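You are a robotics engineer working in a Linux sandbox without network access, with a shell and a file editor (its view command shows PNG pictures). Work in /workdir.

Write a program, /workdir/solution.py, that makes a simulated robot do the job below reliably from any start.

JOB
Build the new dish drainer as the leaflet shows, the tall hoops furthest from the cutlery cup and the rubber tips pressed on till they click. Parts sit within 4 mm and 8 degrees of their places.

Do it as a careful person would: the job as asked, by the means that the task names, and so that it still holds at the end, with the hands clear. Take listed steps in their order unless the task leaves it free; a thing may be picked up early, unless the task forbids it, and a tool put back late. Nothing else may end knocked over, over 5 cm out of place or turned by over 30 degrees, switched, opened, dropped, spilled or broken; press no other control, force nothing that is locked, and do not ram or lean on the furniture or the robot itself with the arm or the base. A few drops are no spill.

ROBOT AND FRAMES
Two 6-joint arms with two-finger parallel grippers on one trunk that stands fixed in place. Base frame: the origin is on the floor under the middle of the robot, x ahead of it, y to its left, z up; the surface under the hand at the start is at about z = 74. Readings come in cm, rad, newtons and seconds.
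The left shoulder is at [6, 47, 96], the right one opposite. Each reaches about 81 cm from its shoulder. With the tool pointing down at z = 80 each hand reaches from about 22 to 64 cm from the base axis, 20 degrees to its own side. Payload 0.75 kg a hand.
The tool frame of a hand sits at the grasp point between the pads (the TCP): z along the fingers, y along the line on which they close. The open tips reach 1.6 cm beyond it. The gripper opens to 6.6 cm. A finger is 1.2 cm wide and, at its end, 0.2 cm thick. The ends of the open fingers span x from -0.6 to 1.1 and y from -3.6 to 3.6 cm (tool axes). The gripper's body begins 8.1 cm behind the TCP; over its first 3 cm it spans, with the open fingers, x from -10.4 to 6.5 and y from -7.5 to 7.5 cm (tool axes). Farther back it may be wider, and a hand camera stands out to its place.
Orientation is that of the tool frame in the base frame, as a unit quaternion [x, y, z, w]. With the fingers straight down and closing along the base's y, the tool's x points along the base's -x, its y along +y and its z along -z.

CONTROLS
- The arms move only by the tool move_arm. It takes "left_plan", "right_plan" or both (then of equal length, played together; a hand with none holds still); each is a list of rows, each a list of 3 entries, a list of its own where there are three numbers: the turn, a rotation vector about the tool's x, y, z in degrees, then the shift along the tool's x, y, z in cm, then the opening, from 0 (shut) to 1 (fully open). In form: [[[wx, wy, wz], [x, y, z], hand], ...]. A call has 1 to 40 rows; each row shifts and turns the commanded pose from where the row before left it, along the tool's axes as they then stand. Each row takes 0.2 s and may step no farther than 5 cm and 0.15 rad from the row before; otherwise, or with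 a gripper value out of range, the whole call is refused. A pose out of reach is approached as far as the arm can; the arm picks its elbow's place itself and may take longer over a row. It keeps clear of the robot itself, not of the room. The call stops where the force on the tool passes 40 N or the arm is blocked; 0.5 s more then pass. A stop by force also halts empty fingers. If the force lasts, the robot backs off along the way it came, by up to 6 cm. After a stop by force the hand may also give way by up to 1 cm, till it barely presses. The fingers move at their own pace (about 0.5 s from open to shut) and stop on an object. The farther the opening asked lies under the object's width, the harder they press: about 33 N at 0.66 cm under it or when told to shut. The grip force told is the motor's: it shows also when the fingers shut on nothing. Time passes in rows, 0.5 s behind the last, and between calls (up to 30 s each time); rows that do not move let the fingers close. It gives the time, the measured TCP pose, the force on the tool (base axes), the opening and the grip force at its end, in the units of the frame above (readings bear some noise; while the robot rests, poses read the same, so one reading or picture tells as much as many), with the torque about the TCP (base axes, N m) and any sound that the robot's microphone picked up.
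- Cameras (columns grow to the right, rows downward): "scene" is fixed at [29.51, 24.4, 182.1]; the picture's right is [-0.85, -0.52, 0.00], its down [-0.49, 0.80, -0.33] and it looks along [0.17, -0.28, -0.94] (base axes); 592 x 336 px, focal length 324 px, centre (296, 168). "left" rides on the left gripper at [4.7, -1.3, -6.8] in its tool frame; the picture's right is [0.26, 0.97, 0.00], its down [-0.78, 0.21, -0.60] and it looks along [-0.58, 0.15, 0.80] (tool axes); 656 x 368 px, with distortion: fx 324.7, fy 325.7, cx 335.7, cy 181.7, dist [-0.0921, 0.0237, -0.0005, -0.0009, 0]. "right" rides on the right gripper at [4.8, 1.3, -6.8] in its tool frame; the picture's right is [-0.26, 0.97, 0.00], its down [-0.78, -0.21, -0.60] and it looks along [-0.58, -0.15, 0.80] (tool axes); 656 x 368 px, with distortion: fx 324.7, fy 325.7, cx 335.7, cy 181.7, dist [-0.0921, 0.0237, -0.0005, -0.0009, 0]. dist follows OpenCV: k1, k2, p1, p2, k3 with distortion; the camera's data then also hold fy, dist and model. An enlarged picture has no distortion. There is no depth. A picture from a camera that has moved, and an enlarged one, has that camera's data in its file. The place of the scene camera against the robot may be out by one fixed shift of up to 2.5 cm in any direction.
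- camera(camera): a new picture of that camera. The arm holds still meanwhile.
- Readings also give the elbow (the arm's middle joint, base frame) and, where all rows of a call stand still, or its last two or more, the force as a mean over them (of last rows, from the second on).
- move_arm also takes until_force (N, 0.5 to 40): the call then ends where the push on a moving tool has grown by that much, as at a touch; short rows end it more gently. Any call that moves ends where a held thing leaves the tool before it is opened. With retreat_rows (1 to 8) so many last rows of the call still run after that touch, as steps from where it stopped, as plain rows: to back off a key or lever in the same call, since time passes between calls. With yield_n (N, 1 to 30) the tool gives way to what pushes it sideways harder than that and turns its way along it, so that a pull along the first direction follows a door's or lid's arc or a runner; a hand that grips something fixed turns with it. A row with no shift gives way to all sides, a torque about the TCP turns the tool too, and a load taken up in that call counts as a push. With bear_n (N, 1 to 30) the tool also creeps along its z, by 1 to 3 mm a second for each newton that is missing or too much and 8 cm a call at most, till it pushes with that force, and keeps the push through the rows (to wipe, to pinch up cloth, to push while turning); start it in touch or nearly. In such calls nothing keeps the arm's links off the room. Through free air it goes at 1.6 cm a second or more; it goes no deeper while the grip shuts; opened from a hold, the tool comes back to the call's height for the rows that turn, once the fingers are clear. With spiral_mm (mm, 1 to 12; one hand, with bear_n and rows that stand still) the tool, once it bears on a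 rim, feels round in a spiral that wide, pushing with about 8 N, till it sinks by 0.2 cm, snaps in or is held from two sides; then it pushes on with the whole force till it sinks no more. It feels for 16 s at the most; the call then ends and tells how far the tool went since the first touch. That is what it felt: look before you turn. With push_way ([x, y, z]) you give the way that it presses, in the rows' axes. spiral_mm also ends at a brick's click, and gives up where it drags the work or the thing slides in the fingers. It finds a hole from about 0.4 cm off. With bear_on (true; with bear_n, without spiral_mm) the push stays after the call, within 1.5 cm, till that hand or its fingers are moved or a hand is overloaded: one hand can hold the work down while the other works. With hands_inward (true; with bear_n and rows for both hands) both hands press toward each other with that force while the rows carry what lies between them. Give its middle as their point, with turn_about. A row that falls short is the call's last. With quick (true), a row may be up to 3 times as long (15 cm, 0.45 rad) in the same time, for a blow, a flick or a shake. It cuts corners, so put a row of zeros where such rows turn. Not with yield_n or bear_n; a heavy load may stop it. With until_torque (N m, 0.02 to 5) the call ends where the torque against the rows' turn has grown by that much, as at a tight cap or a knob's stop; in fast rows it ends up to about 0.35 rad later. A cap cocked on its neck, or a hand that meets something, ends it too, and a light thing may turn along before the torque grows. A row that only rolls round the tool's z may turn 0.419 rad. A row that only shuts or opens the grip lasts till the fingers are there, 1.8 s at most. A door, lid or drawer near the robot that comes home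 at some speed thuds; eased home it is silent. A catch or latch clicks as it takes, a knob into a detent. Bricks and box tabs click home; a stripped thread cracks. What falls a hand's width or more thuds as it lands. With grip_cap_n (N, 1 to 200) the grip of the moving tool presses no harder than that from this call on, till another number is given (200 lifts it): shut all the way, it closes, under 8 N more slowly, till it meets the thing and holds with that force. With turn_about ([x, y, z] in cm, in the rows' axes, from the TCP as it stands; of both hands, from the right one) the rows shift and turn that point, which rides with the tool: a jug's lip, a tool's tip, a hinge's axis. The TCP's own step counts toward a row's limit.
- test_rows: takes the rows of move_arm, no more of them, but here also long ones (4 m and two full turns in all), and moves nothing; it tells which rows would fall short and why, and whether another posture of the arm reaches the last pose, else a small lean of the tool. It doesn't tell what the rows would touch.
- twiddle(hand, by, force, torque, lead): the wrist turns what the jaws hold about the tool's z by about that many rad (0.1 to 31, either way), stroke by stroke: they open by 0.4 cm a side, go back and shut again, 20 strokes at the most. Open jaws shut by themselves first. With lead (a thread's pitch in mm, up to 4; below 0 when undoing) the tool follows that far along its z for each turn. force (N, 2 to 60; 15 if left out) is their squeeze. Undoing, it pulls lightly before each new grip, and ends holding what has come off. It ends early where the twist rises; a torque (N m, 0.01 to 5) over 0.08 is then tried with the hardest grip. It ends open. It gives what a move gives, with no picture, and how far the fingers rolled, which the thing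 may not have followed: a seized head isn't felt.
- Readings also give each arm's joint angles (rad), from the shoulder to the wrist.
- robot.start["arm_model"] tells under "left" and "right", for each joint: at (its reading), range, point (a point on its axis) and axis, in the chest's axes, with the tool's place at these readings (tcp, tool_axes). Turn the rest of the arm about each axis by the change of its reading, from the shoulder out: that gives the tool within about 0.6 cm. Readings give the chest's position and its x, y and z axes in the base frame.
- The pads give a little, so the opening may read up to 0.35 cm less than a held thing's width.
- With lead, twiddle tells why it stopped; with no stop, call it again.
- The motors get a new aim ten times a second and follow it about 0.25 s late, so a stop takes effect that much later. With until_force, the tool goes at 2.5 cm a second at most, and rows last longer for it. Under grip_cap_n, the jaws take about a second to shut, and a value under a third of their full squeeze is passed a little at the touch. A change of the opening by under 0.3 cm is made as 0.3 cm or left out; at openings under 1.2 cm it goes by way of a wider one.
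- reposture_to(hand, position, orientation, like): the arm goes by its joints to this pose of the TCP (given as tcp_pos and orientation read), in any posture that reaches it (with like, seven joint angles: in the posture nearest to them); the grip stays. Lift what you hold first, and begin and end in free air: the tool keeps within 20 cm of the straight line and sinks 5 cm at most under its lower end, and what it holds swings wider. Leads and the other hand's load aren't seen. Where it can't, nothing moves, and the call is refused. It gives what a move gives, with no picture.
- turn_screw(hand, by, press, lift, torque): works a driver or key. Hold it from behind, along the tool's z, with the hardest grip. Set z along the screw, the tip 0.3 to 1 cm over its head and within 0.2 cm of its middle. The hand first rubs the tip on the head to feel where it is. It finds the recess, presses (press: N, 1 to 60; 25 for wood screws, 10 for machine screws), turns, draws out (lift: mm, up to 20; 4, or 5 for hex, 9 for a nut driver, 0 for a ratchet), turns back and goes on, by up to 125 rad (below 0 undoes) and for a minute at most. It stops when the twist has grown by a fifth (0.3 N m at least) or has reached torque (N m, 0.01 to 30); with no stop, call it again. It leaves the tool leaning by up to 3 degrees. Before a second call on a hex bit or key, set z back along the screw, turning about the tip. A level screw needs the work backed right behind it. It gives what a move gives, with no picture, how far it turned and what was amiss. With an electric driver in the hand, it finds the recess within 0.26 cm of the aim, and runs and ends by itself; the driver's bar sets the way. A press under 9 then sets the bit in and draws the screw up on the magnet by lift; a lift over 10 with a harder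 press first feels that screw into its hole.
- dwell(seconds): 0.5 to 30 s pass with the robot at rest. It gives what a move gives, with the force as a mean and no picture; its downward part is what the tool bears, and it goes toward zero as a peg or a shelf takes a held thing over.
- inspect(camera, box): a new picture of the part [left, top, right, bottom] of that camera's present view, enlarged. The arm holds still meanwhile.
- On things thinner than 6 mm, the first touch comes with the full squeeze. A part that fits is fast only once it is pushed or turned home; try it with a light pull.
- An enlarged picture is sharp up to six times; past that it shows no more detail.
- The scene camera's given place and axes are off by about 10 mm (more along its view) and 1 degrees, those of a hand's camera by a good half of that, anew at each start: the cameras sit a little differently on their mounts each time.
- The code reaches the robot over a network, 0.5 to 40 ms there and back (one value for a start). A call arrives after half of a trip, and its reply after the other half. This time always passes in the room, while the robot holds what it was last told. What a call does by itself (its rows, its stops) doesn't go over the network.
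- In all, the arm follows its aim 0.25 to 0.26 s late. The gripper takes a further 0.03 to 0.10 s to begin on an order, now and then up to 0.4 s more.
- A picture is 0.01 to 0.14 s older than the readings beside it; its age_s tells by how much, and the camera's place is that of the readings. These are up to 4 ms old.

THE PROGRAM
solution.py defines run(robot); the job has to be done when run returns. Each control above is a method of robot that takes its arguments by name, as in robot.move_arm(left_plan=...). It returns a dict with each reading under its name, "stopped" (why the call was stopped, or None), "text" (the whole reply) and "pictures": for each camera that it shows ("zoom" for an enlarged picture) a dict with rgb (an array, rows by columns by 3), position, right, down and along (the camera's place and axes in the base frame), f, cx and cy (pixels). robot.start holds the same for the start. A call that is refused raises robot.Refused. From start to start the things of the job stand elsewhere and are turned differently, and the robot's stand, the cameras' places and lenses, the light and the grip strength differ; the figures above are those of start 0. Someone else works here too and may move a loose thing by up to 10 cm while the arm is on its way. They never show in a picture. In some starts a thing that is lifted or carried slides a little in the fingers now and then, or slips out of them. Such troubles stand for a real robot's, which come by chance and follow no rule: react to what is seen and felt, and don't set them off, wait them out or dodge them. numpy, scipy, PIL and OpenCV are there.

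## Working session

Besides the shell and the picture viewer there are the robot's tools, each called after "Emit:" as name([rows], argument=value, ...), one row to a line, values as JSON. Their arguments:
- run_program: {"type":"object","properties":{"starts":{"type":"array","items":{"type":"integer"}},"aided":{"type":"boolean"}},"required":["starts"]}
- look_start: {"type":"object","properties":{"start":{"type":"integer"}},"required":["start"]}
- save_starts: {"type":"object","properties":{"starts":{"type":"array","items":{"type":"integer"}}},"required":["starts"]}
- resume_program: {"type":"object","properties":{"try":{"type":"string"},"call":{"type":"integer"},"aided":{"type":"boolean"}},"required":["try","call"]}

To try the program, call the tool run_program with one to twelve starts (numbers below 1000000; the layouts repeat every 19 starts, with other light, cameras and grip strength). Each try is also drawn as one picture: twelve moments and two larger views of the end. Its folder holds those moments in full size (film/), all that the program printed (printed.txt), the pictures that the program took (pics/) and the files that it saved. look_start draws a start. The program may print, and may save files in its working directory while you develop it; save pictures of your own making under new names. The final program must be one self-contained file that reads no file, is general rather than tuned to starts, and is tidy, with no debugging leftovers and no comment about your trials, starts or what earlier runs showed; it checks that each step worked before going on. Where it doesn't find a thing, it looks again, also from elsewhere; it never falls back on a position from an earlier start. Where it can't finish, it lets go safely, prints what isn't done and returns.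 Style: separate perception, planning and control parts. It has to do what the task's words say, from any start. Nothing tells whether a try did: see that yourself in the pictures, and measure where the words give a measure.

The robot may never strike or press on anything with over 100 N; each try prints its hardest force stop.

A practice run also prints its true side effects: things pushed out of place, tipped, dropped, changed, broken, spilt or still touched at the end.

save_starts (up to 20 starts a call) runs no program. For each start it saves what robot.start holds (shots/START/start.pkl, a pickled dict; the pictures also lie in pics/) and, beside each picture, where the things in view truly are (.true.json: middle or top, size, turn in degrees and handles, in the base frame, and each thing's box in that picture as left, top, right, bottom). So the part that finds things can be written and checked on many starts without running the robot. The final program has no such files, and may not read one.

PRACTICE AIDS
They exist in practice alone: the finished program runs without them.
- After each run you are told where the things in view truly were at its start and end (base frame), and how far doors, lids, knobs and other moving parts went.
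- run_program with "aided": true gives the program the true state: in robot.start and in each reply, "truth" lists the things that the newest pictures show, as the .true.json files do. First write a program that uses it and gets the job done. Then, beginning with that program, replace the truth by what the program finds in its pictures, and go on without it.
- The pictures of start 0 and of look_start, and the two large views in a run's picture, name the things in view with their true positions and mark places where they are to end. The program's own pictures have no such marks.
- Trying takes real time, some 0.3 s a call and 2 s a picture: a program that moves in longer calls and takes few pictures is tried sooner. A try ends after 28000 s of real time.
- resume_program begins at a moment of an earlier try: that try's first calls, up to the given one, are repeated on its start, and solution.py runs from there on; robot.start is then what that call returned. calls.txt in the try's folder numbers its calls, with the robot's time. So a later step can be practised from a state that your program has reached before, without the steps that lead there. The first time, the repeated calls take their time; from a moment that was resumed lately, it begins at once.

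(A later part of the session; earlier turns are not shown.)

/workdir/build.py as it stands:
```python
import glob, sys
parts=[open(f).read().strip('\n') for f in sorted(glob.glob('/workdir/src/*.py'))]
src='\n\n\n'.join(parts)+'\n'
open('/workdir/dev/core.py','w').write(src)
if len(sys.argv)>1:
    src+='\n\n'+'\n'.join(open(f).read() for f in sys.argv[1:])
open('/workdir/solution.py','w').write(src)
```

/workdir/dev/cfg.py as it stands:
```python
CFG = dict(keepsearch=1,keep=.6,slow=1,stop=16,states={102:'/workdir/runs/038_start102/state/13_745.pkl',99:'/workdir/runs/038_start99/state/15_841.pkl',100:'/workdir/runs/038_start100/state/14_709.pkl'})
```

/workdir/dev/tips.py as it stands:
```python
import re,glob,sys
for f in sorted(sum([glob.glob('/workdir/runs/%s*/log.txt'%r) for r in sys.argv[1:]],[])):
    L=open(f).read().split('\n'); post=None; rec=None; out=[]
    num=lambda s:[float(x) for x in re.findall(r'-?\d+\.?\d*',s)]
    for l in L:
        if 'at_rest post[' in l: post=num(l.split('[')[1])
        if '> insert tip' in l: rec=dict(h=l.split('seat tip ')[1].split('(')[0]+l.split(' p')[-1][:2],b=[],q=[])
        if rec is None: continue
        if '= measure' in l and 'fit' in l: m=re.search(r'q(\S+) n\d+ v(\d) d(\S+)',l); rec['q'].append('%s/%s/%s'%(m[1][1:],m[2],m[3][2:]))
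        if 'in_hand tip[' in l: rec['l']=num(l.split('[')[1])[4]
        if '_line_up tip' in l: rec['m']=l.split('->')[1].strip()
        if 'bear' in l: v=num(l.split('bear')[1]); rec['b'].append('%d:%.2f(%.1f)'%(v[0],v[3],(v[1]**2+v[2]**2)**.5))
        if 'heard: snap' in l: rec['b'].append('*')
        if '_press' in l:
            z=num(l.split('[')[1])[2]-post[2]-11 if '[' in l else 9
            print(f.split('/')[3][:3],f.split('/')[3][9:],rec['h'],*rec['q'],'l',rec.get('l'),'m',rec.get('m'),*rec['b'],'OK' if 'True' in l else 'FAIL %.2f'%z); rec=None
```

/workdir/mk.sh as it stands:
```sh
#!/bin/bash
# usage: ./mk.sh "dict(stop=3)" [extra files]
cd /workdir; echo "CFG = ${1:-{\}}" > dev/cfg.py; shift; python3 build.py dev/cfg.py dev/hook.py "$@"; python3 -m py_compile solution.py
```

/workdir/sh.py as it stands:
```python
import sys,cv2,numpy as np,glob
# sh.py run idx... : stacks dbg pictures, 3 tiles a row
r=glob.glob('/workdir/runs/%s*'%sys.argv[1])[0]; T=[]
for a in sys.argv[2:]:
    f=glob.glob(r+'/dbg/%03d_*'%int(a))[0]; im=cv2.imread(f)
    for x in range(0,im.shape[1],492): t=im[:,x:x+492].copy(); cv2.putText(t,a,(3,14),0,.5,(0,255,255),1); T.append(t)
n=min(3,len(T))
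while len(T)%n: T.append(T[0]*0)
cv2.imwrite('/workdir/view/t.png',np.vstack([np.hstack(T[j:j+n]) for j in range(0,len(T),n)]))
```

Emit:
resume_program(try="038_start102", call=745)

```text
start 102: the program ran to its end; ended at 1730 s after 200 calls; force stops 0; side effects: none; picture: runs/041_start102/film.png
truly, at the start (base frame, cm): drainer deck middle [52.5, 5.1, 75.5], turned -91.0 degrees; tall plate hoop middle [55.8, 50.2, 79.3], turned -88.0 degrees; tall plate hoop middle [40.8, 41.0, 79.3], turned -88.0 degrees; tall plate hoop middle [56.2, 41.6, 79.3], turned -88.0 degrees; tall plate hoop middle [40.5, 49.6, 79.3], turned -88.0 degrees; low saucer hoop middle [56.0, 45.9, 77.6], turned -88.0 degrees; low saucer hoop middle [41.0, 36.7, 77.6], turned -88.0 degrees; low saucer hoop middle [56.4, 37.3, 77.6], turned -88.0 degrees; low saucer hoop middle [40.6, 45.3, 77.6], turned -88.0 degrees; beech drainer handle middle [56.5, 33.0, 77.4], turned -88.0 degrees; beech drainer handle middle [41.1, 32.4, 77.4], turned -88.0 degrees; beech glass post middle [62.7, -19.0, 80.4], turned -92.0 degrees; beech glass post middle [62.5, -24.5, 80.4], turned -92.0 degrees; beech glass post middle [62.4, -29.9, 80.4], turned -92.0 degrees; black cutlery cup middle [50.3, -20.6, 78.4], turned -92.0 degrees; teal cutlery divider middle [55.5, -32.8, 79.3], turned -92.0 degrees
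truly, at the end (base frame, cm): drainer deck middle [52.5, 5.1, 75.5], turned -91.0 degrees; tall plate hoop middle [48.7, 12.8, 80.3], turned -91.0 degrees; tall plate hoop middle [48.8, 15.4, 80.3], turned 89.0 degrees; tall plate hoop middle [48.6, 9.7, 80.3], turned -91.0 degrees; tall plate hoop middle [48.8, 17.5, 80.3], turned 89.0 degrees; low saucer hoop middle [48.5, 2.1, 78.6], turned 89.0 degrees; low saucer hoop middle [48.5, 4.7, 78.6], turned 89.0 degrees; low saucer hoop middle [48.5, -0.5, 78.6], turned -91.0 degrees; low saucer hoop middle [48.6, 7.3, 78.6], turned -91.0 degrees; beech drainer handle middle [52.3, -10.7, 78.4], turned 89.0 degrees; beech drainer handle middle [52.8, 21.1, 78.4], turned 89.0 degrees; beech glass post middle [61.0, 15.9, 81.4], turned 41.0 degrees; beech glass post middle [60.7, 1.0, 81.4], turned -2.0 degrees; beech glass post middle [60.8, 8.5, 81.4], turned -23.0 degrees; black cutlery cup middle [50.3, -20.6, 78.4], turned -92.0 degrees; teal cutlery divider middle [55.5, -32.8, 79.3], turned -92.0 degrees
```

```bash
cd /workdir; python3 dev/tips.py 041; grep -h "= measure\|PRINT\|Trace" runs/041_start102/log.txt | cut -c1-160
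```

```text
041 102 l49 .73/2/043 .71/5/086 l 0.3 m 0.10 6:0.69(0.2) 10:0.59(0.2) 14:0.51(0.2) 18:0.46(0.1) 22:0.39(0.1) * OK
041 102 l20 .48/2/062 .01/5/086 l 0.6 m 0.05 6:0.50(0.1) * 10:0.07(0.0) OK
041 102 r50 .68/2/045 .01/4/070 l 0.5 m 0.05 6:0.48(0.1) * 10:-0.01(0.1) OK
 762 1396    = measure right ->  fit q1.73 n127 v2 d0.043 step [ 0.  -0.2 -0. ] [ 0.07 -0.1  -0.03] 002_measure
 774 1430    = measure right ->  fit q0.71 n74 v5 d0.086 step [-0.3  0.6  0.3] [ 0.03 -0.04  0.1 ] 003_measure
 805 1481    = measure right ->  fit q1.14 n112 v2 d0.058 step [0.7 1.6 0. ] [-0.05 -0.07  0.14] 004_measure
 828 1528    = measure left ->  fit q0.89 n94 v5 d0.074 step [ 0.5 -0.4 -0. ] [-0.07 -0.13 -0.01] 006_measure
 838 1548    = measure left ->  fit q1.14 n115 v2 d0.047 step [ 0.4 -0.5 -0. ] [-0.18 -0.14  0.03] 007_measure
 860 1586    = measure right ->  fit q1.48 n152 v2 d0.062 step [-0.3  0.   0. ] [ 0.02  0.01 -0.01] 009_measure
 870 1603    = measure right ->  fit q1.01 n73 v5 d0.086 step [0.4 0.3 0.1] [ 0.09 -0.22 -0.04] 010_measure
 890 1632    = measure right ->  fit q1.14 n113 v2 d0.053 step [-0.4  0.2 -0. ] [0.07 0.08 0.06] 011_measure
 906 1666    = measure left ->  fit q1.68 n147 v2 d0.045 step [-0.  0.  0.] [ 0.03 -0.05  0.01] 013_measure
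 914 1682    = measure left ->  fit q1.01 n72 v4 d0.070 step [-0.1  0.2  0. ] [-0.05 -0.05  0.1 ] 014_measure
 945 1730    = measure left ->  fit q1.14 n115 v2 d0.045 step [0.1 0.1 0. ] [-0.05  0.04  0.11] 015_measure
```

```bash
cd /workdir; sed -n '/insert tip/,/at_rest tip/p' runs/041_start102/log.txt | head -24 | cut -c1-170; python3 sh.py 041_start102 3 4
```

```text
 756 1379  > insert tip[38.85 -18.11 77.15 h129 l0.4] seat tip l(0.2,-0.0,1.3 p49 l0 c0.0)
 762 1396    = measure right ->  fit q1.73 n127 v2 d0.043 step [ 0.  -0.2 -0. ] [ 0.07 -0.1  -0.03] 002_measure
 762 1396   = at_rest post[60.59 8.87 75.28 h-30 l0.3] ->  
 774 1430    = measure right ->  fit q0.71 n74 v5 d0.086 step [-0.3  0.6  0.3] [ 0.03 -0.04  0.1 ] 003_measure
 774 1430   = in_hand tip[60.53 8.55 93.24 h-166 l0.3] ->  
 775 1434   = park right ->  
 790 1451    = _line_up tip[60.44 8.92 87.42 h-165 l0.2] -> 0.10 
 792 1453    bear 6 off [ 0.17 -0.04  0.69] F [4.5, -4.4, 13.7] turn 0.8
 793 1454    bear 10 off [ 0.18 -0.11  0.59] F [-0.7, 0.6, 16.1] turn 0.9
 794 1455    bear 14 off [ 0.16 -0.    0.51] F [10.3, -11.9, 21.4] turn 0.8
 795 1456    bear 18 off [0.11 0.01 0.46] F [1.7, -1.7, 23.8] turn 0.8
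 796 1457    bear 22 off [0.05 0.05 0.39] F [-3.8, 4.8, 29.4] turn 0.6
 797 1463    !! move_arm None heard: snap 
 797 1463    slow miss [-0.24 -0.14 -0.05] turn 0.7
 798 1465    slow miss [-0.12 -0.07  0.07] turn 0.3
 798 1465   = _press tip[60.40 8.79 86.45 h-166 l0.4] -> True 
 805 1481    = measure right ->  fit q1.14 n112 v2 d0.058 step [0.7 1.6 0. ] [-0.05 -0.07  0.14] 004_measure
 805 1481   = at_rest tip[60.56 8.94 86.41 h-165 l2.1] ->  
 853 1569  > insert tip[35.17 5.85 76.54 h-105 l0.5] seat tip l(-0.1,-0.2,1.4 p20 l0 c0.3)
 860 1586    = measure right ->  fit q1.48 n152 v2 d0.062 step [-0.3  0.   0. ] [ 0.02  0.01 -0.01] 009_measure
 860 1586   = at_rest post[60.69 16.44 75.39 h-75 l0.1] ->  
 870 1603    = measure right ->  fit q1.01 n73 v5 d0.086 step [0.4 0.3 0.1] [ 0.09 -0.22 -0.04] 010_measure
 870 1603   = in_hand tip[61.00 16.44 92.58 h135 l0.6] ->  
 880 1613    = _line_up tip[60.64 16.40 87.54 h134 l0.1] -> 0.05 
```

View /workdir/view/t.png

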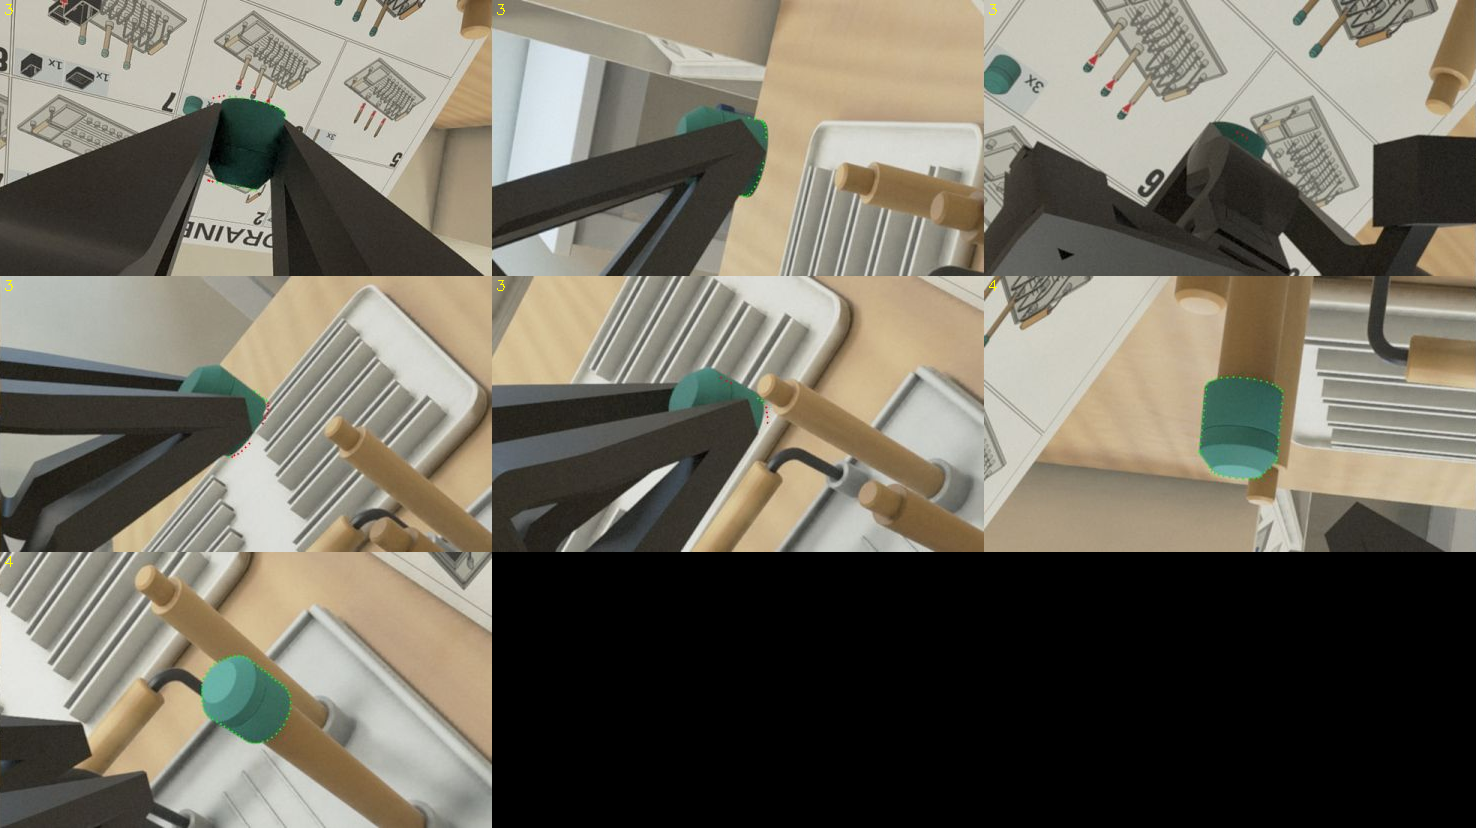

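```bash
cd /workdir; ./mk.sh "dict(keepsearch=1,keep=.45,slow=1)"
```

```text
(no output)
```

Emit:
run_program(starts=[107,110,111,115,118,119,121,123])

```text
start 107: the program ran to its end; ended at 1841 s after 1035 calls; force stops 0; side effects: none; picture: runs/042_start107/film.png
truly, at the start (base frame, cm): drainer deck middle [47.0, -4.0, 75.5], turned -91.0 degrees; tall plate hoop middle [52.1, 39.4, 79.3], turned -95.0 degrees; tall plate hoop middle [36.0, 32.2, 79.3], turned -95.0 degrees; tall plate hoop middle [51.3, 30.8, 79.3], turned -95.0 degrees; tall plate hoop middle [36.8, 40.8, 79.3], turned -95.0 degrees; low saucer hoop middle [51.7, 35.1, 77.6], turned -95.0 degrees; low saucer hoop middle [35.6, 28.0, 77.6], turned -95.0 degrees; low saucer hoop middle [50.9, 26.6, 77.6], turned -95.0 degrees; low saucer hoop middle [36.4, 36.5, 77.6], turned -95.0 degrees; beech drainer handle middle [50.5, 22.3, 77.4], turned -95.0 degrees; beech drainer handle middle [35.2, 23.7, 77.4], turned -95.0 degrees; beech glass post middle [59.1, -29.7, 80.4], turned -95.0 degrees; beech glass post middle [58.7, -35.2, 80.4], turned -95.0 degrees; beech glass post middle [58.2, -40.6, 80.4], turned -95.0 degrees; black cutlery cup middle [46.7, -30.7, 78.4], turned -95.0 degrees; teal cutlery divider middle [51.2, -43.1, 79.3], turned -95.0 degrees
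truly, at the end (base frame, cm): drainer deck middle [47.0, -4.0, 75.5], turned -91.0 degrees; tall plate hoop middle [43.1, 1.0, 80.3], turned -91.0 degrees; tall plate hoop middle [43.2, 8.6, 80.3], turned -91.0 degrees; tall plate hoop middle [43.1, 3.3, 80.3], turned -91.0 degrees; tall plate hoop middle [43.2, 5.9, 80.3], turned -91.0 degrees; low saucer hoop middle [42.9, -9.7, 78.6], turned 89.0 degrees; low saucer hoop middle [43.0, -1.8, 78.6], turned 89.0 degrees; low saucer hoop middle [43.0, -7.1, 78.6], turned -91.0 degrees; low saucer hoop middle [43.0, -4.5, 78.6], turned 89.0 degrees; beech drainer handle middle [46.7, -20.0, 78.4], turned -91.0 degrees; beech drainer handle middle [47.3, 11.8, 78.4], turned -91.0 degrees; beech glass post middle [55.1, -8.2, 81.4], turned -64.0 degrees; beech glass post middle [55.4, 6.9, 81.4], turned -150.0 degrees; beech glass post middle [55.3, -0.6, 81.4], turned -152.0 degrees; black cutlery cup middle [42.4, -14.9, 79.4], turned -91.0 degrees; teal cutlery divider middle [42.4, -14.8, 80.7], turned -91.0 degrees

start 110: the program ran to its end; ended at 2128 s after 1227 calls; force stops 0; side effects: none; picture: runs/042_start110/film.png
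truly, at the start (base frame, cm): drainer deck middle [56.6, 1.1, 75.5], turned -91.0 degrees; tall plate hoop middle [61.2, 42.0, 79.3], turned -88.0 degrees; tall plate hoop middle [46.2, 32.8, 79.3], turned -88.0 degrees; tall plate hoop middle [61.6, 33.4, 79.3], turned -88.0 degrees; tall plate hoop middle [45.8, 41.4, 79.3], turned -88.0 degrees; low saucer hoop middle [61.4, 37.7, 77.6], turned -88.0 degrees; low saucer hoop middle [46.3, 28.5, 77.6], turned -88.0 degrees; low saucer hoop middle [61.7, 29.1, 77.6], turned -88.0 degrees; low saucer hoop middle [46.0, 37.1, 77.6], turned -88.0 degrees; beech drainer handle middle [61.9, 24.8, 77.4], turned -88.0 degrees; beech drainer handle middle [46.5, 24.2, 77.4], turned -88.0 degrees; beech glass post middle [69.0, -25.2, 80.4], turned -96.0 degrees; beech glass post middle [68.4, -30.7, 80.4], turned -96.0 degrees; beech glass post middle [67.9, -36.2, 80.4], turned -96.0 degrees; black cutlery cup middle [56.6, -25.9, 78.4], turned -96.0 degrees; teal cutlery divider middle [60.8, -38.4, 79.3], turned -96.0 degrees
truly, at the end (base frame, cm): drainer deck middle [54.2, 0.0, 75.5], turned -95.0 degrees; tall plate hoop middle [50.9, 7.6, 80.3], turned -95.0 degrees; tall plate hoop middle [51.1, 10.2, 80.3], turned -95.0 degrees; tall plate hoop middle [50.7, 5.1, 80.3], turned -95.0 degrees; tall plate hoop middle [51.4, 13.1, 80.3], turned -95.0 degrees; low saucer hoop middle [50.0, -2.7, 78.6], turned -95.0 degrees; low saucer hoop middle [50.2, -0.1, 78.6], turned -95.0 degrees; low saucer hoop middle [49.8, -5.3, 78.6], turned -95.0 degrees; low saucer hoop middle [50.5, 2.5, 78.6], turned 85.0 degrees; beech drainer handle middle [52.9, -15.9, 78.4], turned 85.0 degrees; beech drainer handle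 middle [55.7, 16.0, 78.4], turned -95.0 degrees; beech glass post middle [62.0, -4.7, 81.4], turned -98.0 degrees; beech glass post middle [63.4, 10.3, 81.4], turned -36.0 degrees; beech glass post middle [62.7, 2.8, 81.4], turned -26.0 degrees; black cutlery cup middle [48.8, -10.5, 79.4], turned -95.0 degrees; teal cutlery divider middle [48.8, -10.4, 80.7], turned -95.0 degrees

start 111: the program ran to its end; ended at 2129 s after 1088 calls; force stops 0; side effects: none; picture: runs/042_start111/film.png
truly, at the start (base frame, cm): drainer deck middle [52.2, -9.1, 75.5], turned -96.0 degrees; tall plate hoop middle [58.4, 32.3, 79.3], turned -89.0 degrees; tall plate hoop middle [43.1, 23.5, 79.3], turned -89.0 degrees; tall plate hoop middle [58.5, 23.7, 79.3], turned -89.0 degrees; tall plate hoop middle [43.0, 32.1, 79.3], turned -89.0 degrees; low saucer hoop middle [58.5, 28.0, 77.6], turned -89.0 degrees; low saucer hoop middle [43.2, 19.2, 77.6], turned -89.0 degrees; low saucer hoop middle [58.6, 19.4, 77.6], turned -89.0 degrees; low saucer hoop middle [43.1, 27.8, 77.6], turned -89.0 degrees; beech drainer handle middle [58.6, 15.1, 77.4], turned -89.0 degrees; beech drainer handle middle [43.2, 14.9, 77.4], turned -89.0 degrees; beech glass post middle [64.1, -34.8, 80.4], turned -92.0 degrees; beech glass post middle [63.9, -40.3, 80.4], turned -92.0 degrees; beech glass post middle [63.8, -45.8, 80.4], turned -92.0 degrees; black cutlery cup middle [51.7, -36.5, 78.4], turned -92.0 degrees; teal cutlery divider middle [56.9, -48.6, 79.3], turned -92.0 degrees
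truly, at the end (base frame, cm): drainer deck middle [52.1, -9.1, 75.5], turned -97.0 degrees; tall plate hoop middle [49.0, -1.4, 80.3], turned -97.0 degrees; tall plate hoop middle [49.3, 0.9, 80.3], turned -97.0 degrees; tall plate hoop middle [48.7, -3.8, 80.3], turned -97.0 degrees; tall plate hoop middle [49.6, 3.7, 80.3], turned 83.0 degrees; low saucer hoop middle [47.8, -11.8, 78.6], turned 83.0 degrees; low saucer hoop middle [48.1, -9.2, 78.6], turned -97.0 degrees; low saucer hoop middle [47.5, -14.4, 78.6], turned 83.0 degrees; low saucer hoop middle [48.4, -6.6, 78.6], turned 83.0 degrees; beech drainer handle middle [50.3, -24.9, 78.4], turned 83.0 degrees; beech drainer handle middle [53.9, 6.8, 78.4], turned -97.0 degrees; beech glass post middle [59.8, -14.0, 81.4], turned -47.0 degrees; beech glass post middle [61.5, 0.8, 81.4], turned -3.0 degrees; beech glass post middle [60.7, -6.6, 81.4], turned -97.0 degrees; black cutlery cup middle [46.4, -19.6, 79.4], turned -97.0 degrees; teal cutlery divider middle [46.4, -19.6, 80.7], turned 83.0 degrees

start 115: the program ran to its end; ended at 2235 s after 1186 calls; force stops 0; side effects: none; picture: runs/042_start115/film.png
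truly, at the start (base frame, cm): drainer deck middle [56.7, 0.9, 75.5], turned -87.0 degrees; tall plate hoop middle [62.3, 42.8, 79.3], turned -95.0 degrees; tall plate hoop middle [46.2, 35.6, 79.3], turned -95.0 degrees; tall plate hoop middle [61.6, 34.3, 79.3], turned -95.0 degrees; tall plate hoop middle [47.0, 44.2, 79.3], turned -95.0 degrees; low saucer hoop middle [61.9, 38.6, 77.6], turned -95.0 degrees; low saucer hoop middle [45.8, 31.4, 77.6], turned -95.0 degrees; low saucer hoop middle [61.2, 30.0, 77.6], turned -95.0 degrees; low saucer hoop middle [46.6, 39.9, 77.6], turned -95.0 degrees; beech drainer handle middle [60.8, 25.7, 77.4], turned -95.0 degrees; beech drainer handle middle [45.5, 27.1, 77.4], turned -95.0 degrees; beech glass post middle [64.6, -24.5, 80.4], turned -90.0 degrees; beech glass post middle [64.6, -30.0, 80.4], turned -90.0 degrees; beech glass post middle [64.6, -35.5, 80.4], turned -90.0 degrees; black cutlery cup middle [52.3, -26.4, 78.4], turned -90.0 degrees; teal cutlery divider middle [57.7, -38.5, 79.3], turned -90.0 degrees
truly, at the end (base frame, cm): drainer deck middle [54.4, -0.2, 75.5], turned -91.0 degrees; tall plate hoop middle [50.6, 4.8, 80.3], turned -91.0 degrees; tall plate hoop middle [50.7, 12.1, 80.3], turned 89.0 degrees; tall plate hoop middle [50.7, 7.2, 80.3], turned -91.0 degrees; tall plate hoop middle [50.7, 9.5, 80.3], turned -91.0 degrees; low saucer hoop middle [50.4, -5.8, 78.6], turned -91.0 degrees; low saucer hoop middle [50.5, 2.0, 78.6], turned -91.0 degrees; low saucer hoop middle [50.4, -3.1, 78.6], turned -91.0 degrees; low saucer hoop middle [50.5, -0.6, 78.6], turned 89.0 degrees; beech drainer handle middle [54.2, -16.2, 78.4], turned 89.0 degrees; beech drainer handle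 middle [54.8, 15.8, 78.4], turned 89.0 degrees; beech glass post middle [62.6, -4.3, 81.4], turned -39.0 degrees; beech glass post middle [62.9, 10.6, 81.4], turned -46.0 degrees; beech glass post middle [62.8, 3.1, 81.4], turned -30.0 degrees; black cutlery cup middle [49.8, -11.1, 79.4], turned -92.0 degrees; teal cutlery divider middle [49.8, -11.1, 80.7], turned -92.0 degrees

start 118: the program ran to its end; ended at 1939 s after 1099 calls; force stops 0; side effects: none; picture: runs/042_start118/film.png
truly, at the start (base frame, cm): drainer deck middle [47.7, 0.1, 75.5], turned -93.0 degrees; tall plate hoop middle [51.8, 44.7, 79.3], turned -92.0 degrees; tall plate hoop middle [36.2, 36.6, 79.3], turned -92.0 degrees; tall plate hoop middle [51.6, 36.2, 79.3], turned -92.0 degrees; tall plate hoop middle [36.4, 45.2, 79.3], turned -92.0 degrees; low saucer hoop middle [51.7, 40.4, 77.6], turned -92.0 degrees; low saucer hoop middle [36.0, 32.3, 77.6], turned -92.0 degrees; low saucer hoop middle [51.4, 31.9, 77.6], turned -92.0 degrees; low saucer hoop middle [36.3, 40.9, 77.6], turned -92.0 degrees; beech drainer handle middle [51.3, 27.6, 77.4], turned -92.0 degrees; beech drainer handle middle [35.9, 28.0, 77.4], turned -92.0 degrees; beech glass post middle [57.1, -23.8, 80.4], turned -90.0 degrees; beech glass post middle [57.1, -29.3, 80.4], turned -90.0 degrees; beech glass post middle [57.1, -34.8, 80.4], turned -90.0 degrees; black cutlery cup middle [44.8, -25.8, 78.4], turned -90.0 degrees; teal cutlery divider middle [50.3, -37.8, 79.3], turned -90.0 degrees
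truly, at the end (base frame, cm): drainer deck middle [47.8, 0.1, 75.5], turned -93.0 degrees; tall plate hoop middle [44.0, 5.0, 80.3], turned 87.0 degrees; tall plate hoop middle [44.3, 12.7, 80.3], turned 87.0 degrees; tall plate hoop middle [44.0, 7.3, 80.3], turned -93.0 degrees; tall plate hoop middle [44.2, 10.2, 80.3], turned 87.0 degrees; low saucer hoop middle [43.5, -5.4, 78.6], turned -93.0 degrees; low saucer hoop middle [43.8, 2.2, 78.6], turned 87.0 degrees; low saucer hoop middle [43.7, -2.7, 78.6], turned 87.0 degrees; low saucer hoop middle [43.7, -0.2, 78.6], turned 87.0 degrees; beech drainer handle middle [47.0, -15.9, 78.4], turned 87.0 degrees; beech drainer handle middle [48.4, 16.1, 78.4], turned 87.0 degrees; beech glass post middle [55.8, -4.3, 81.4], turned -66.0 degrees; beech glass post middle [56.1, 3.2, 81.4], turned -130.0 degrees; beech glass post middle [56.4, 10.7, 81.4], turned -105.0 degrees; black cutlery cup middle [42.8, -10.6, 79.4], turned -93.0 degrees; teal cutlery divider middle [42.9, -10.6, 80.7], turned -92.0 degrees

start 119: the program ran to its end; ended at 1799 s after 1004 calls; force stops 0; side effects: none; picture: runs/042_start119/film.png
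truly, at the start (base frame, cm): drainer deck middle [40.9, -3.0, 75.5], turned -91.0 degrees; tall plate hoop middle [50.0, 40.0, 79.3], turned -90.0 degrees; tall plate hoop middle [34.7, 31.3, 79.3], turned -90.0 degrees; tall plate hoop middle [50.1, 31.4, 79.3], turned -90.0 degrees; tall plate hoop middle [34.6, 39.9, 79.3], turned -90.0 degrees; low saucer hoop middle [50.0, 35.7, 77.6], turned -90.0 degrees; low saucer hoop middle [34.7, 27.0, 77.6], turned -90.0 degrees; low saucer hoop middle [50.1, 27.1, 77.6], turned -90.0 degrees; low saucer hoop middle [34.6, 35.6, 77.6], turned -90.0 degrees; beech drainer handle middle [50.1, 22.8, 77.4], turned -90.0 degrees; beech drainer handle middle [34.7, 22.7, 77.4], turned -90.0 degrees; beech glass post middle [52.2, -28.9, 80.4], turned -93.0 degrees; beech glass post middle [51.9, -34.4, 80.4], turned -93.0 degrees; beech glass post middle [51.7, -39.9, 80.4], turned -93.0 degrees; black cutlery cup middle [39.8, -30.3, 78.4], turned -93.0 degrees; teal cutlery divider middle [44.7, -42.6, 79.3], turned -93.0 degrees
truly, at the end (base frame, cm): drainer deck middle [40.9, -3.0, 75.5], turned -91.0 degrees; tall plate hoop middle [37.1, 4.2, 80.3], turned 89.0 degrees; tall plate hoop middle [37.1, 7.0, 80.3], turned -91.0 degrees; tall plate hoop middle [37.0, 1.8, 80.3], turned -91.0 degrees; tall plate hoop middle [37.2, 9.6, 80.3], turned 89.0 degrees; low saucer hoop middle [36.8, -8.6, 78.6], turned 89.0 degrees; low saucer hoop middle [36.9, -3.4, 78.6], turned 89.0 degrees; low saucer hoop middle [36.8, -6.0, 78.6], turned -91.0 degrees; low saucer hoop middle [37.0, -0.8, 78.6], turned 89.0 degrees; beech drainer handle middle [40.5, -18.8, 78.4], turned 89.0 degrees; beech drainer handle middle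 [41.2, 12.9, 78.4], turned -91.0 degrees; beech glass post middle [49.0, -7.2, 81.4], turned -28.0 degrees; beech glass post middle [49.4, 7.8, 81.4], turned -148.0 degrees; beech glass post middle [49.2, 0.3, 81.4], turned 178.0 degrees; black cutlery cup middle [36.1, -13.9, 79.4], turned 89.0 degrees; teal cutlery divider middle [36.0, -13.8, 80.7], turned -91.0 degrees

start 121: the program ran to its end; ended at 2100 s after 1125 calls; force stops 0; side effects: none; picture: runs/042_start121/film.png
truly, at the start (base frame, cm): drainer deck middle [52.5, 5.1, 75.5], turned -91.0 degrees; tall plate hoop middle [55.8, 50.2, 79.3], turned -88.0 degrees; tall plate hoop middle [40.8, 41.0, 79.3], turned -88.0 degrees; tall plate hoop middle [56.2, 41.6, 79.3], turned -88.0 degrees; tall plate hoop middle [40.5, 49.6, 79.3], turned -88.0 degrees; low saucer hoop middle [56.0, 45.9, 77.6], turned -88.0 degrees; low saucer hoop middle [41.0, 36.7, 77.6], turned -88.0 degrees; low saucer hoop middle [56.4, 37.3, 77.6], turned -88.0 degrees; low saucer hoop middle [40.6, 45.3, 77.6], turned -88.0 degrees; beech drainer handle middle [56.5, 33.0, 77.4], turned -88.0 degrees; beech drainer handle middle [41.1, 32.4, 77.4], turned -88.0 degrees; beech glass post middle [62.7, -19.0, 80.4], turned -92.0 degrees; beech glass post middle [62.5, -24.5, 80.4], turned -92.0 degrees; beech glass post middle [62.4, -29.9, 80.4], turned -92.0 degrees; black cutlery cup middle [50.3, -20.6, 78.4], turned -92.0 degrees; teal cutlery divider middle [55.5, -32.8, 79.3], turned -92.0 degrees
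truly, at the end (base frame, cm): drainer deck middle [50.1, 4.1, 75.5], turned -95.0 degrees; tall plate hoop middle [46.8, 11.7, 80.3], turned 85.0 degrees; tall plate hoop middle [47.0, 14.0, 80.3], turned -95.0 degrees; tall plate hoop middle [46.6, 9.1, 80.3], turned -95.0 degrees; tall plate hoop middle [47.3, 16.6, 80.3], turned 85.0 degrees; low saucer hoop middle [45.9, 1.3, 78.6], turned 85.0 degrees; low saucer hoop middle [46.2, 3.9, 78.6], turned 85.0 degrees; low saucer hoop middle [45.7, -1.3, 78.6], turned -95.0 degrees; low saucer hoop middle [46.4, 6.5, 78.6], turned 85.0 degrees; beech drainer handle middle [48.8, -11.9, 78.4], turned 85.0 degrees; beech drainer handle middle [51.6, 20.0, 78.4], turned 85.0 degrees; beech glass post middle [59.3, 14.3, 81.4], turned 39.0 degrees; beech glass post middle [58.0, -0.6, 81.4], turned -14.0 degrees; beech glass post middle [58.7, 6.8, 81.4], turned -47.0 degrees; black cutlery cup middle [44.7, -6.5, 79.4], turned 85.0 degrees; teal cutlery divider middle [44.8, -6.5, 80.7], turned 85.0 degrees

start 123: the program ran to its end; ended at 2215 s after 1197 calls; force stops 0; side effects: none; picture: runs/042_start123/film.png
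truly, at the start (base frame, cm): drainer deck middle [53.5, -14.5, 75.5], turned -87.0 degrees; tall plate hoop middle [59.5, 28.5, 79.3], turned -91.0 degrees; tall plate hoop middle [43.9, 20.2, 79.3], turned -91.0 degrees; tall plate hoop middle [59.3, 19.9, 79.3], turned -91.0 degrees; tall plate hoop middle [44.1, 28.8, 79.3], turned -91.0 degrees; low saucer hoop middle [59.4, 24.2, 77.6], turned -91.0 degrees; low saucer hoop middle [43.8, 15.9, 77.6], turned -91.0 degrees; low saucer hoop middle [59.2, 15.6, 77.6], turned -91.0 degrees; low saucer hoop middle [44.0, 24.5, 77.6], turned -91.0 degrees; beech drainer handle middle [59.1, 11.3, 77.4], turned -91.0 degrees; beech drainer handle middle [43.7, 11.6, 77.4], turned -91.0 degrees; beech glass post middle [62.1, -38.8, 80.4], turned -90.0 degrees; beech glass post middle [62.1, -44.3, 80.4], turned -90.0 degrees; beech glass post middle [62.1, -49.8, 80.4], turned -90.0 degrees; black cutlery cup middle [49.8, -40.8, 78.4], turned -90.0 degrees; teal cutlery divider middle [55.3, -52.8, 79.3], turned -90.0 degrees
truly, at the end (base frame, cm): drainer deck middle [53.4, -14.5, 75.5], turned -87.0 degrees; tall plate hoop middle [49.1, -9.8, 80.3], turned 93.0 degrees; tall plate hoop middle [48.7, -2.2, 80.3], turned 93.0 degrees; tall plate hoop middle [49.0, -7.4, 80.3], turned 93.0 degrees; tall plate hoop middle [48.9, -5.1, 80.3], turned -87.0 degrees; low saucer hoop middle [49.7, -20.4, 78.6], turned 93.0 degrees; low saucer hoop middle [49.3, -12.6, 78.6], turned 93.0 degrees; low saucer hoop middle [49.6, -17.8, 78.6], turned 93.0 degrees; low saucer hoop middle [49.4, -15.2, 78.6], turned -87.0 degrees; beech drainer handle middle [54.2, -30.5, 78.4], turned 93.0 degrees; beech drainer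 handle middle [52.5, 1.5, 78.4], turned -87.0 degrees; beech glass post middle [61.4, -10.5, 81.4], turned -70.0 degrees; beech glass post middle [61.8, -18.0, 81.4], turned -62.0 degrees; beech glass post middle [61.0, -3.0, 81.4], turned 47.0 degrees; black cutlery cup middle [49.4, -25.7, 79.4], turned 93.0 degrees; teal cutlery divider middle [49.4, -25.7, 80.7], turned 93.0 degrees
```

```bash
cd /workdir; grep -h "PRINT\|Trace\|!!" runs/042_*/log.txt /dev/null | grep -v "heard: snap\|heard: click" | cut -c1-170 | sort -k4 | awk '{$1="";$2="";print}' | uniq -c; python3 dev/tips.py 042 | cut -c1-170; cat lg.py
```

```text
      1   PRINT Looking again, as the divider did not go in.
      1   PRINT Looking again, as the left arm stopped: stopped in row 8 (left hand): the held thing left the tool; the commanded pose is now the measured one.
      2   PRINT Looking again, as the low hoop did not go in.
      1   PRINT Looking again, as the low hoop has slid in the fingers.
      1   PRINT Looking again, as the tall hoop did not go in.
      2   PRINT Looking again, as the tip is not where it was.
      8   PRINT The drainer is built.
      1   PRINT The low hoop does not sit right.
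      1   !! move_arm stopped in row 8 (left hand): the held thing left the tool; the commanded pose is now the measured one stopped in row 8 (left hand): the held thin
042 107 r40 .66/3/038 .01/5/067 l 2.1 m 0.03 6:0.46(0.3) * 10:0.07(0.1) OK
042 107 r50 .66/2/056 .71/5/085 l 3.4 m 0.03 6:0.65(0.1) * 10:0.27(0.0) OK
042 107 r20 .56/2/052 .94/4/065 l 1.5 m 0.08 * 6:0.12(0.2) OK
042 110 l50 .68/2/055 .96/4/064 l 2.7 m 0.06 6:0.44(0.1) * 10:0.08(0.1) OK
042 110 l40 .54/2/057 .01/5/068 l 1.0 m 0.07 6:0.36(0.3) * 10:-0.07(0.3) OK
042 110 r50 .61/2/058 .92/5/068 l 1.1 m 0.04 6:0.43(0.1) * 10:0.00(0.0) OK
042 111 r40 .60/2/052 .90/5/071 l 3.7 m 0.04 6:0.47(0.2) * 10:0.07(0.2) OK
042 111 r50 .77/2/056 .99/5/064 l 1.2 m 0.08 6:0.46(0.2) * 10:0.02(0.1) OK
042 111 r29 .31/2/063 .14/5/074 l 2.2 m 0.02 6:0.45(0.3) * 10:0.05(0.2) OK
042 115 l50 .71/2/054 .09/5/068 l 1.7 m 0.05 6:0.43(0.1) * 10:0.01(0.1) OK
042 115 l40 .61/2/042 .01/5/080 l 0.7 m 0.05 6:0.44(0.2) * 10:0.02(0.1) OK
042 115 r50 .59/2/044 .01/5/092 l 0.3 m 0.08 6:0.36(0.1) * 10:-0.07(0.2) OK
042 118 r40 .60/2/045 .08/3/069 l 1.0 m 0.07 6:0.40(0.1) * 10:-0.02(0.1) OK
042 118 l20 .68/2/055 .04/3/070 l 1.1 m 0.07 * 6:0.05(0.1) OK
042 118 r30 .69/2/058 .11/3/068 l 0.1 m 0.06 * 6:0.12(0.2) OK
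042 119 r30 .73/2/053 .09/3/069 l 2.3 m 0.11 6:0.47(0.2) * 10:0.06(0.2) OK
042 119 r40 .39/2/069 .94/5/063 l 0.8 m 0.03 6:0.53(0.1) * 10:0.07(0.0) OK
042 119 r19 .52/2/048 .05/4/066 l 1.4 m 0.04 6:0.38(0.2) * 10:-0.00(0.1) OK
042 121 l50 .76/2/042 .06/5/065 l 3.3 m 0.06 6:0.44(0.2) * 10:0.01(0.1) OK
042 121 l19 .67/2/057 .09/3/066 l 1.5 m 0.06 6:0.49(0.1) * 10:0.04(0.1) OK
042 121 r50 .70/2/050 .80/3/067 l 0.4 m 0.08 6:0.39(0.2) * 10:-0.00(0.1) OK
042 123 r29 .45/2/069 .99/5/068 l 2.2 m 0.07 * 6:0.01(0.1) OK
042 123 r39 .79/2/046 .93/5/063 l 1.0 m 0.13 6:0.41(0.2) * 10:0.02(0.1) OK
042 123 r20 .40/2/061 .11/4/070 l 1.5 m 0.07 * 6:0.04(0.1) OK
import sys,glob,re
# lg.py run [-q] : one line a seat, and all troubles
for r in sorted(sum([glob.glob('/workdir/runs/%s*'%a) for a in sys.argv[1:] if a[0]!='-'],[])):
    print('##',r.split('/')[-1]); cur=''; odd=False
    def flush():
        global cur,odd
        if cur and (odd or '-q' not in sys.argv): print(cur)
        cur=''; odd=False
    for l in open(r+'/log.txt'):
        l=l.rstrip(); t=l[10:].strip(); call=l[:4].strip()
        if t.startswith('==== seat'): flush(); cur=t[10:].split(' real')[0]+':'
        elif t.startswith('> check'): flush(); cur='check:'
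        elif t.startswith('> '): cur+=' '+t.split()[1][:4]+(re.findall(r' ([lr])\(',t) or [''])[0].upper()
        elif t.startswith('= _line_up'): cur+=' '+t.split('->')[1].strip()
        elif t.startswith('HELD OUT'): cur+=' OUT'
        elif t.startswith('DIAG'): cur+='\n    '+t
        elif t.startswith('bear'): cur+=' b'+t.split()[1]
        elif t.startswith('= glance') and 'False' in t: cur+=' (glance q%s %s)'%(re.search(r'fit q([\d.]+)',t)[1],t.split()[-1][:3])
        elif t.startswith('SEATED'): cur+=' %.2f'%sum(float(x)**2 for x in t[t.index('[')+1:t.index(']')].split())**.5+'/'+t.split('lean ')[1].split()[0]
        elif t.startswith('= measure') and 'fit q' in t and float(re.search(r'fit q([\d.]+)',t)[1])<.55: cur+=' (q%s %s)'%(re.search(r'fit q([\d.]+)',t)[1],t.split()[-1][:3])
        elif t.startswith('!!') and 'heard: snap' in t and 'stopped' not in t and 'leant' not in t: cur+=' CLICK'
        elif t.startswith(('PRINT','!!','REFUSED','Traceback')) or 'Error' in l: cur+='\n    @%s %s\n   '%(call,t[:230] or l[:200]); odd=True
        elif t.startswith('find') and t.endswith('_find'): cur+='\n    @%s %s\n   '%(call,t[:100]+' '+t[-8:]); odd=True
        elif t.startswith('END'): flush(); print(l)
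    flush()
```

```bash
cd /workdir; python3 lg.py 042 -q | cut -c1-260
```

```text
## 042_start107
5 tall hoop: pickL inseL 0.04 b4 b7
    @355 PRINT Looking again, as the tall hoop did not go in.
    reco inseL 0.10 0.20/2.3
8 low hoop: pickL inseL
    @476 PRINT Looking again, as the low hoop has slid in the fingers.
    reco inseL 0.03 0.07/0.1
check: 0.20/3.2 0.05/0.1 0.06/0.2 0.08/0.1 0.04/0.3 0.26/3.1 0.06/0.2 0.05/0.2 0.06/0.2 0.06/0.3 0.07/0.3 0.08/0.1 0.07/0.3 0.09/1.2 0.16/2.5 0.10/1.4 0.22/1.1 0.12/1.1 0.24/0.7
    @1033 PRINT The drainer is built.
   
1035 1841  END real 1049 cpu 86 mb 383
## 042_start110
check: 0.18/0.4 0.16/0.8 0.32/3.1 0.18/0.1 0.17/0.2 0.17/0.2 0.18/0.7 0.18/0.6 0.16/0.7 0.21/0.1 0.13/0.2 0.15/0.1 0.15/0.4 0.07/1.1 0.07/1.1 0.03/0.6 0.30/0.4 0.17/0.9 0.26/0.3
    @1225 PRINT The drainer is built.
   
1227 2128  END real 1208 cpu 103 mb 383
## 042_start111
check: 0.07/0.5 0.17/2.9 0.06/0.2 0.27/3.6 0.04/0.1 0.21/3.3 0.06/0.2 0.05/0.1 0.07/0.2 0.09/0.1 0.11/0.4 0.14/0.5 0.11/0.6 0.04/0.4 0.15/0.1 0.12/0.5 0.19/1.1 0.11/0.4 0.12/0.2
    @1086 PRINT The drainer is built.
   
1088 2129  END real 1223 cpu 101 mb 383
## 042_start115
13 tip: pickR (glance q0.00 056) (q0.00 057)
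    @716 PRINT Looking again, as the tip is not where it was.
    reco find surv pickR set_R pickL inseL 0.05 b6 CLICK b10 0.07/0.0 0.07/0.2
18 divider: pickR (glance q0.60 088) inseR 0.03 b4 b7
    @1126 PRINT Looking again, as the divider did not go in.
    reco 0.17/0.2 inseR 0.06 0.08/0.1 0.14/0.8
check: 0.14/0.5 0.07/0.3 0.31/3.6 0.31/3.6 0.11/0.1 0.18/3.6 0.09/0.1 0.10/0.4 0.09/3.6 0.08/0.5 0.10/0.0 0.14/0.5 0.06/0.3 0.07/0.5 0.21/0.5 0.06/0.7 0.23/0.8 0.15/0.6 0.22/0.2
    @1184 PRINT The drainer is built.
   
1186 2235  END real 1285 cpu 116 mb 383
## 042_start118
9 low hoop: pickL inseL 0.06 b4 b7
    @549 PRINT Looking again, as the low hoop did not go in.
    reco inseL 0.11 0.05/0.3
15 tip: pickR (glance q0.00 068) (q0.00 069)
    @887 PRINT Looking again, as the tip is not where it was.
    reco find surv pickR inseR 0.06 CLICK b6 0.04/0.3 0.06/0.4
check: 0.13/0.6 0.11/0.3 0.09/0.5 0.08/0.2 0.24/3.5 0.04/0.1 0.15/3.0 0.05/0.2 0.17/3.2 0.07/0.4 0.09/0.2 0.06/0.1 0.09/0.2 0.07/1.9 0.13/0.9 0.14/2.0 0.15/0.0 0.14/0.4 0.20/0.7
    @1097 PRINT The drainer is built.
   
1099 1939  END real 1115 cpu 94 mb 385
## 042_start119
8 low hoop: pickL
    @451 !! move_arm stopped in row 8 (left hand): the held thing left the tool; the commanded pose is now the measured one stopped in row 8 (left hand): the held thing left the tool; the commanded pose is now the measured one [[0.201, 0.7
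   
    @451 PRINT Looking again, as the left arm stopped: stopped in row 8 (left hand): the held thing left the tool; the commanded pose is now the measured one.
    reco find surv
    @471 find low hoop 1 of 1 [51.95 35.70 74.51 h-180 l0.2] 037_find 037_find
    pickL inseL 0.02 0.10/0.1
check: 0.20/3.6 0.33/3.6 0.08/0.2 0.07/0.3 0.25/3.5 0.09/0.2 0.07/0.3 0.05/0.2 0.05/0.1 0.03/0.3 0.05/0.2 0.04/0.2 0.06/0.2 0.01/0.4 0.07/1.0 0.05/0.9 0.19/2.0 0.09/0.3 0.09/0.5
    @1002 PRINT The drainer is built.
   
1004 1799  END real 1075 cpu 91 mb 383
## 042_start121
7 low hoop: pickL inseL 0.02 b4 b7
    @437 PRINT Looking again, as the low hoop did not go in.
    reco inseL 0.10 0.03/0.0
check: 0.13/0.1 0.04/0.4 0.26/3.4 0.25/3.3 0.07/0.1 0.07/0.1 0.05/0.5 0.05/0.4 0.05/0.8 0.05/0.8 0.07/0.2 0.09/0.1 0.09/0.2 0.12/0.4 0.07/0.6 0.03/0.3 0.18/1.3 0.12/0.3 0.24/0.5
    @1123 PRINT The drainer is built.
   
1125 2100  END real 1171 cpu 100 mb 383
## 042_start123
7 low hoop: pickL handR inseR 0.07 0.44/28.3
    @552 PRINT The low hoop does not sit right.
    pickR inseR 0.04 0.05/0.2
check: 0.07/0.6 0.16/0.6 0.04/0.2 0.21/3.5 0.03/0.2 0.28/3.4 0.04/0.5 0.05/0.1 0.07/0.2 0.10/0.3 0.04/0.2 0.05/0.3 0.03/0.4 0.05/0.8 0.06/1.3 0.05/0.4 0.28/2.0 0.18/1.5 0.29/0.9
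    @1195 PRINT The drainer is built.
   
1197 2215  END real 1266 cpu 99 mb 373
```

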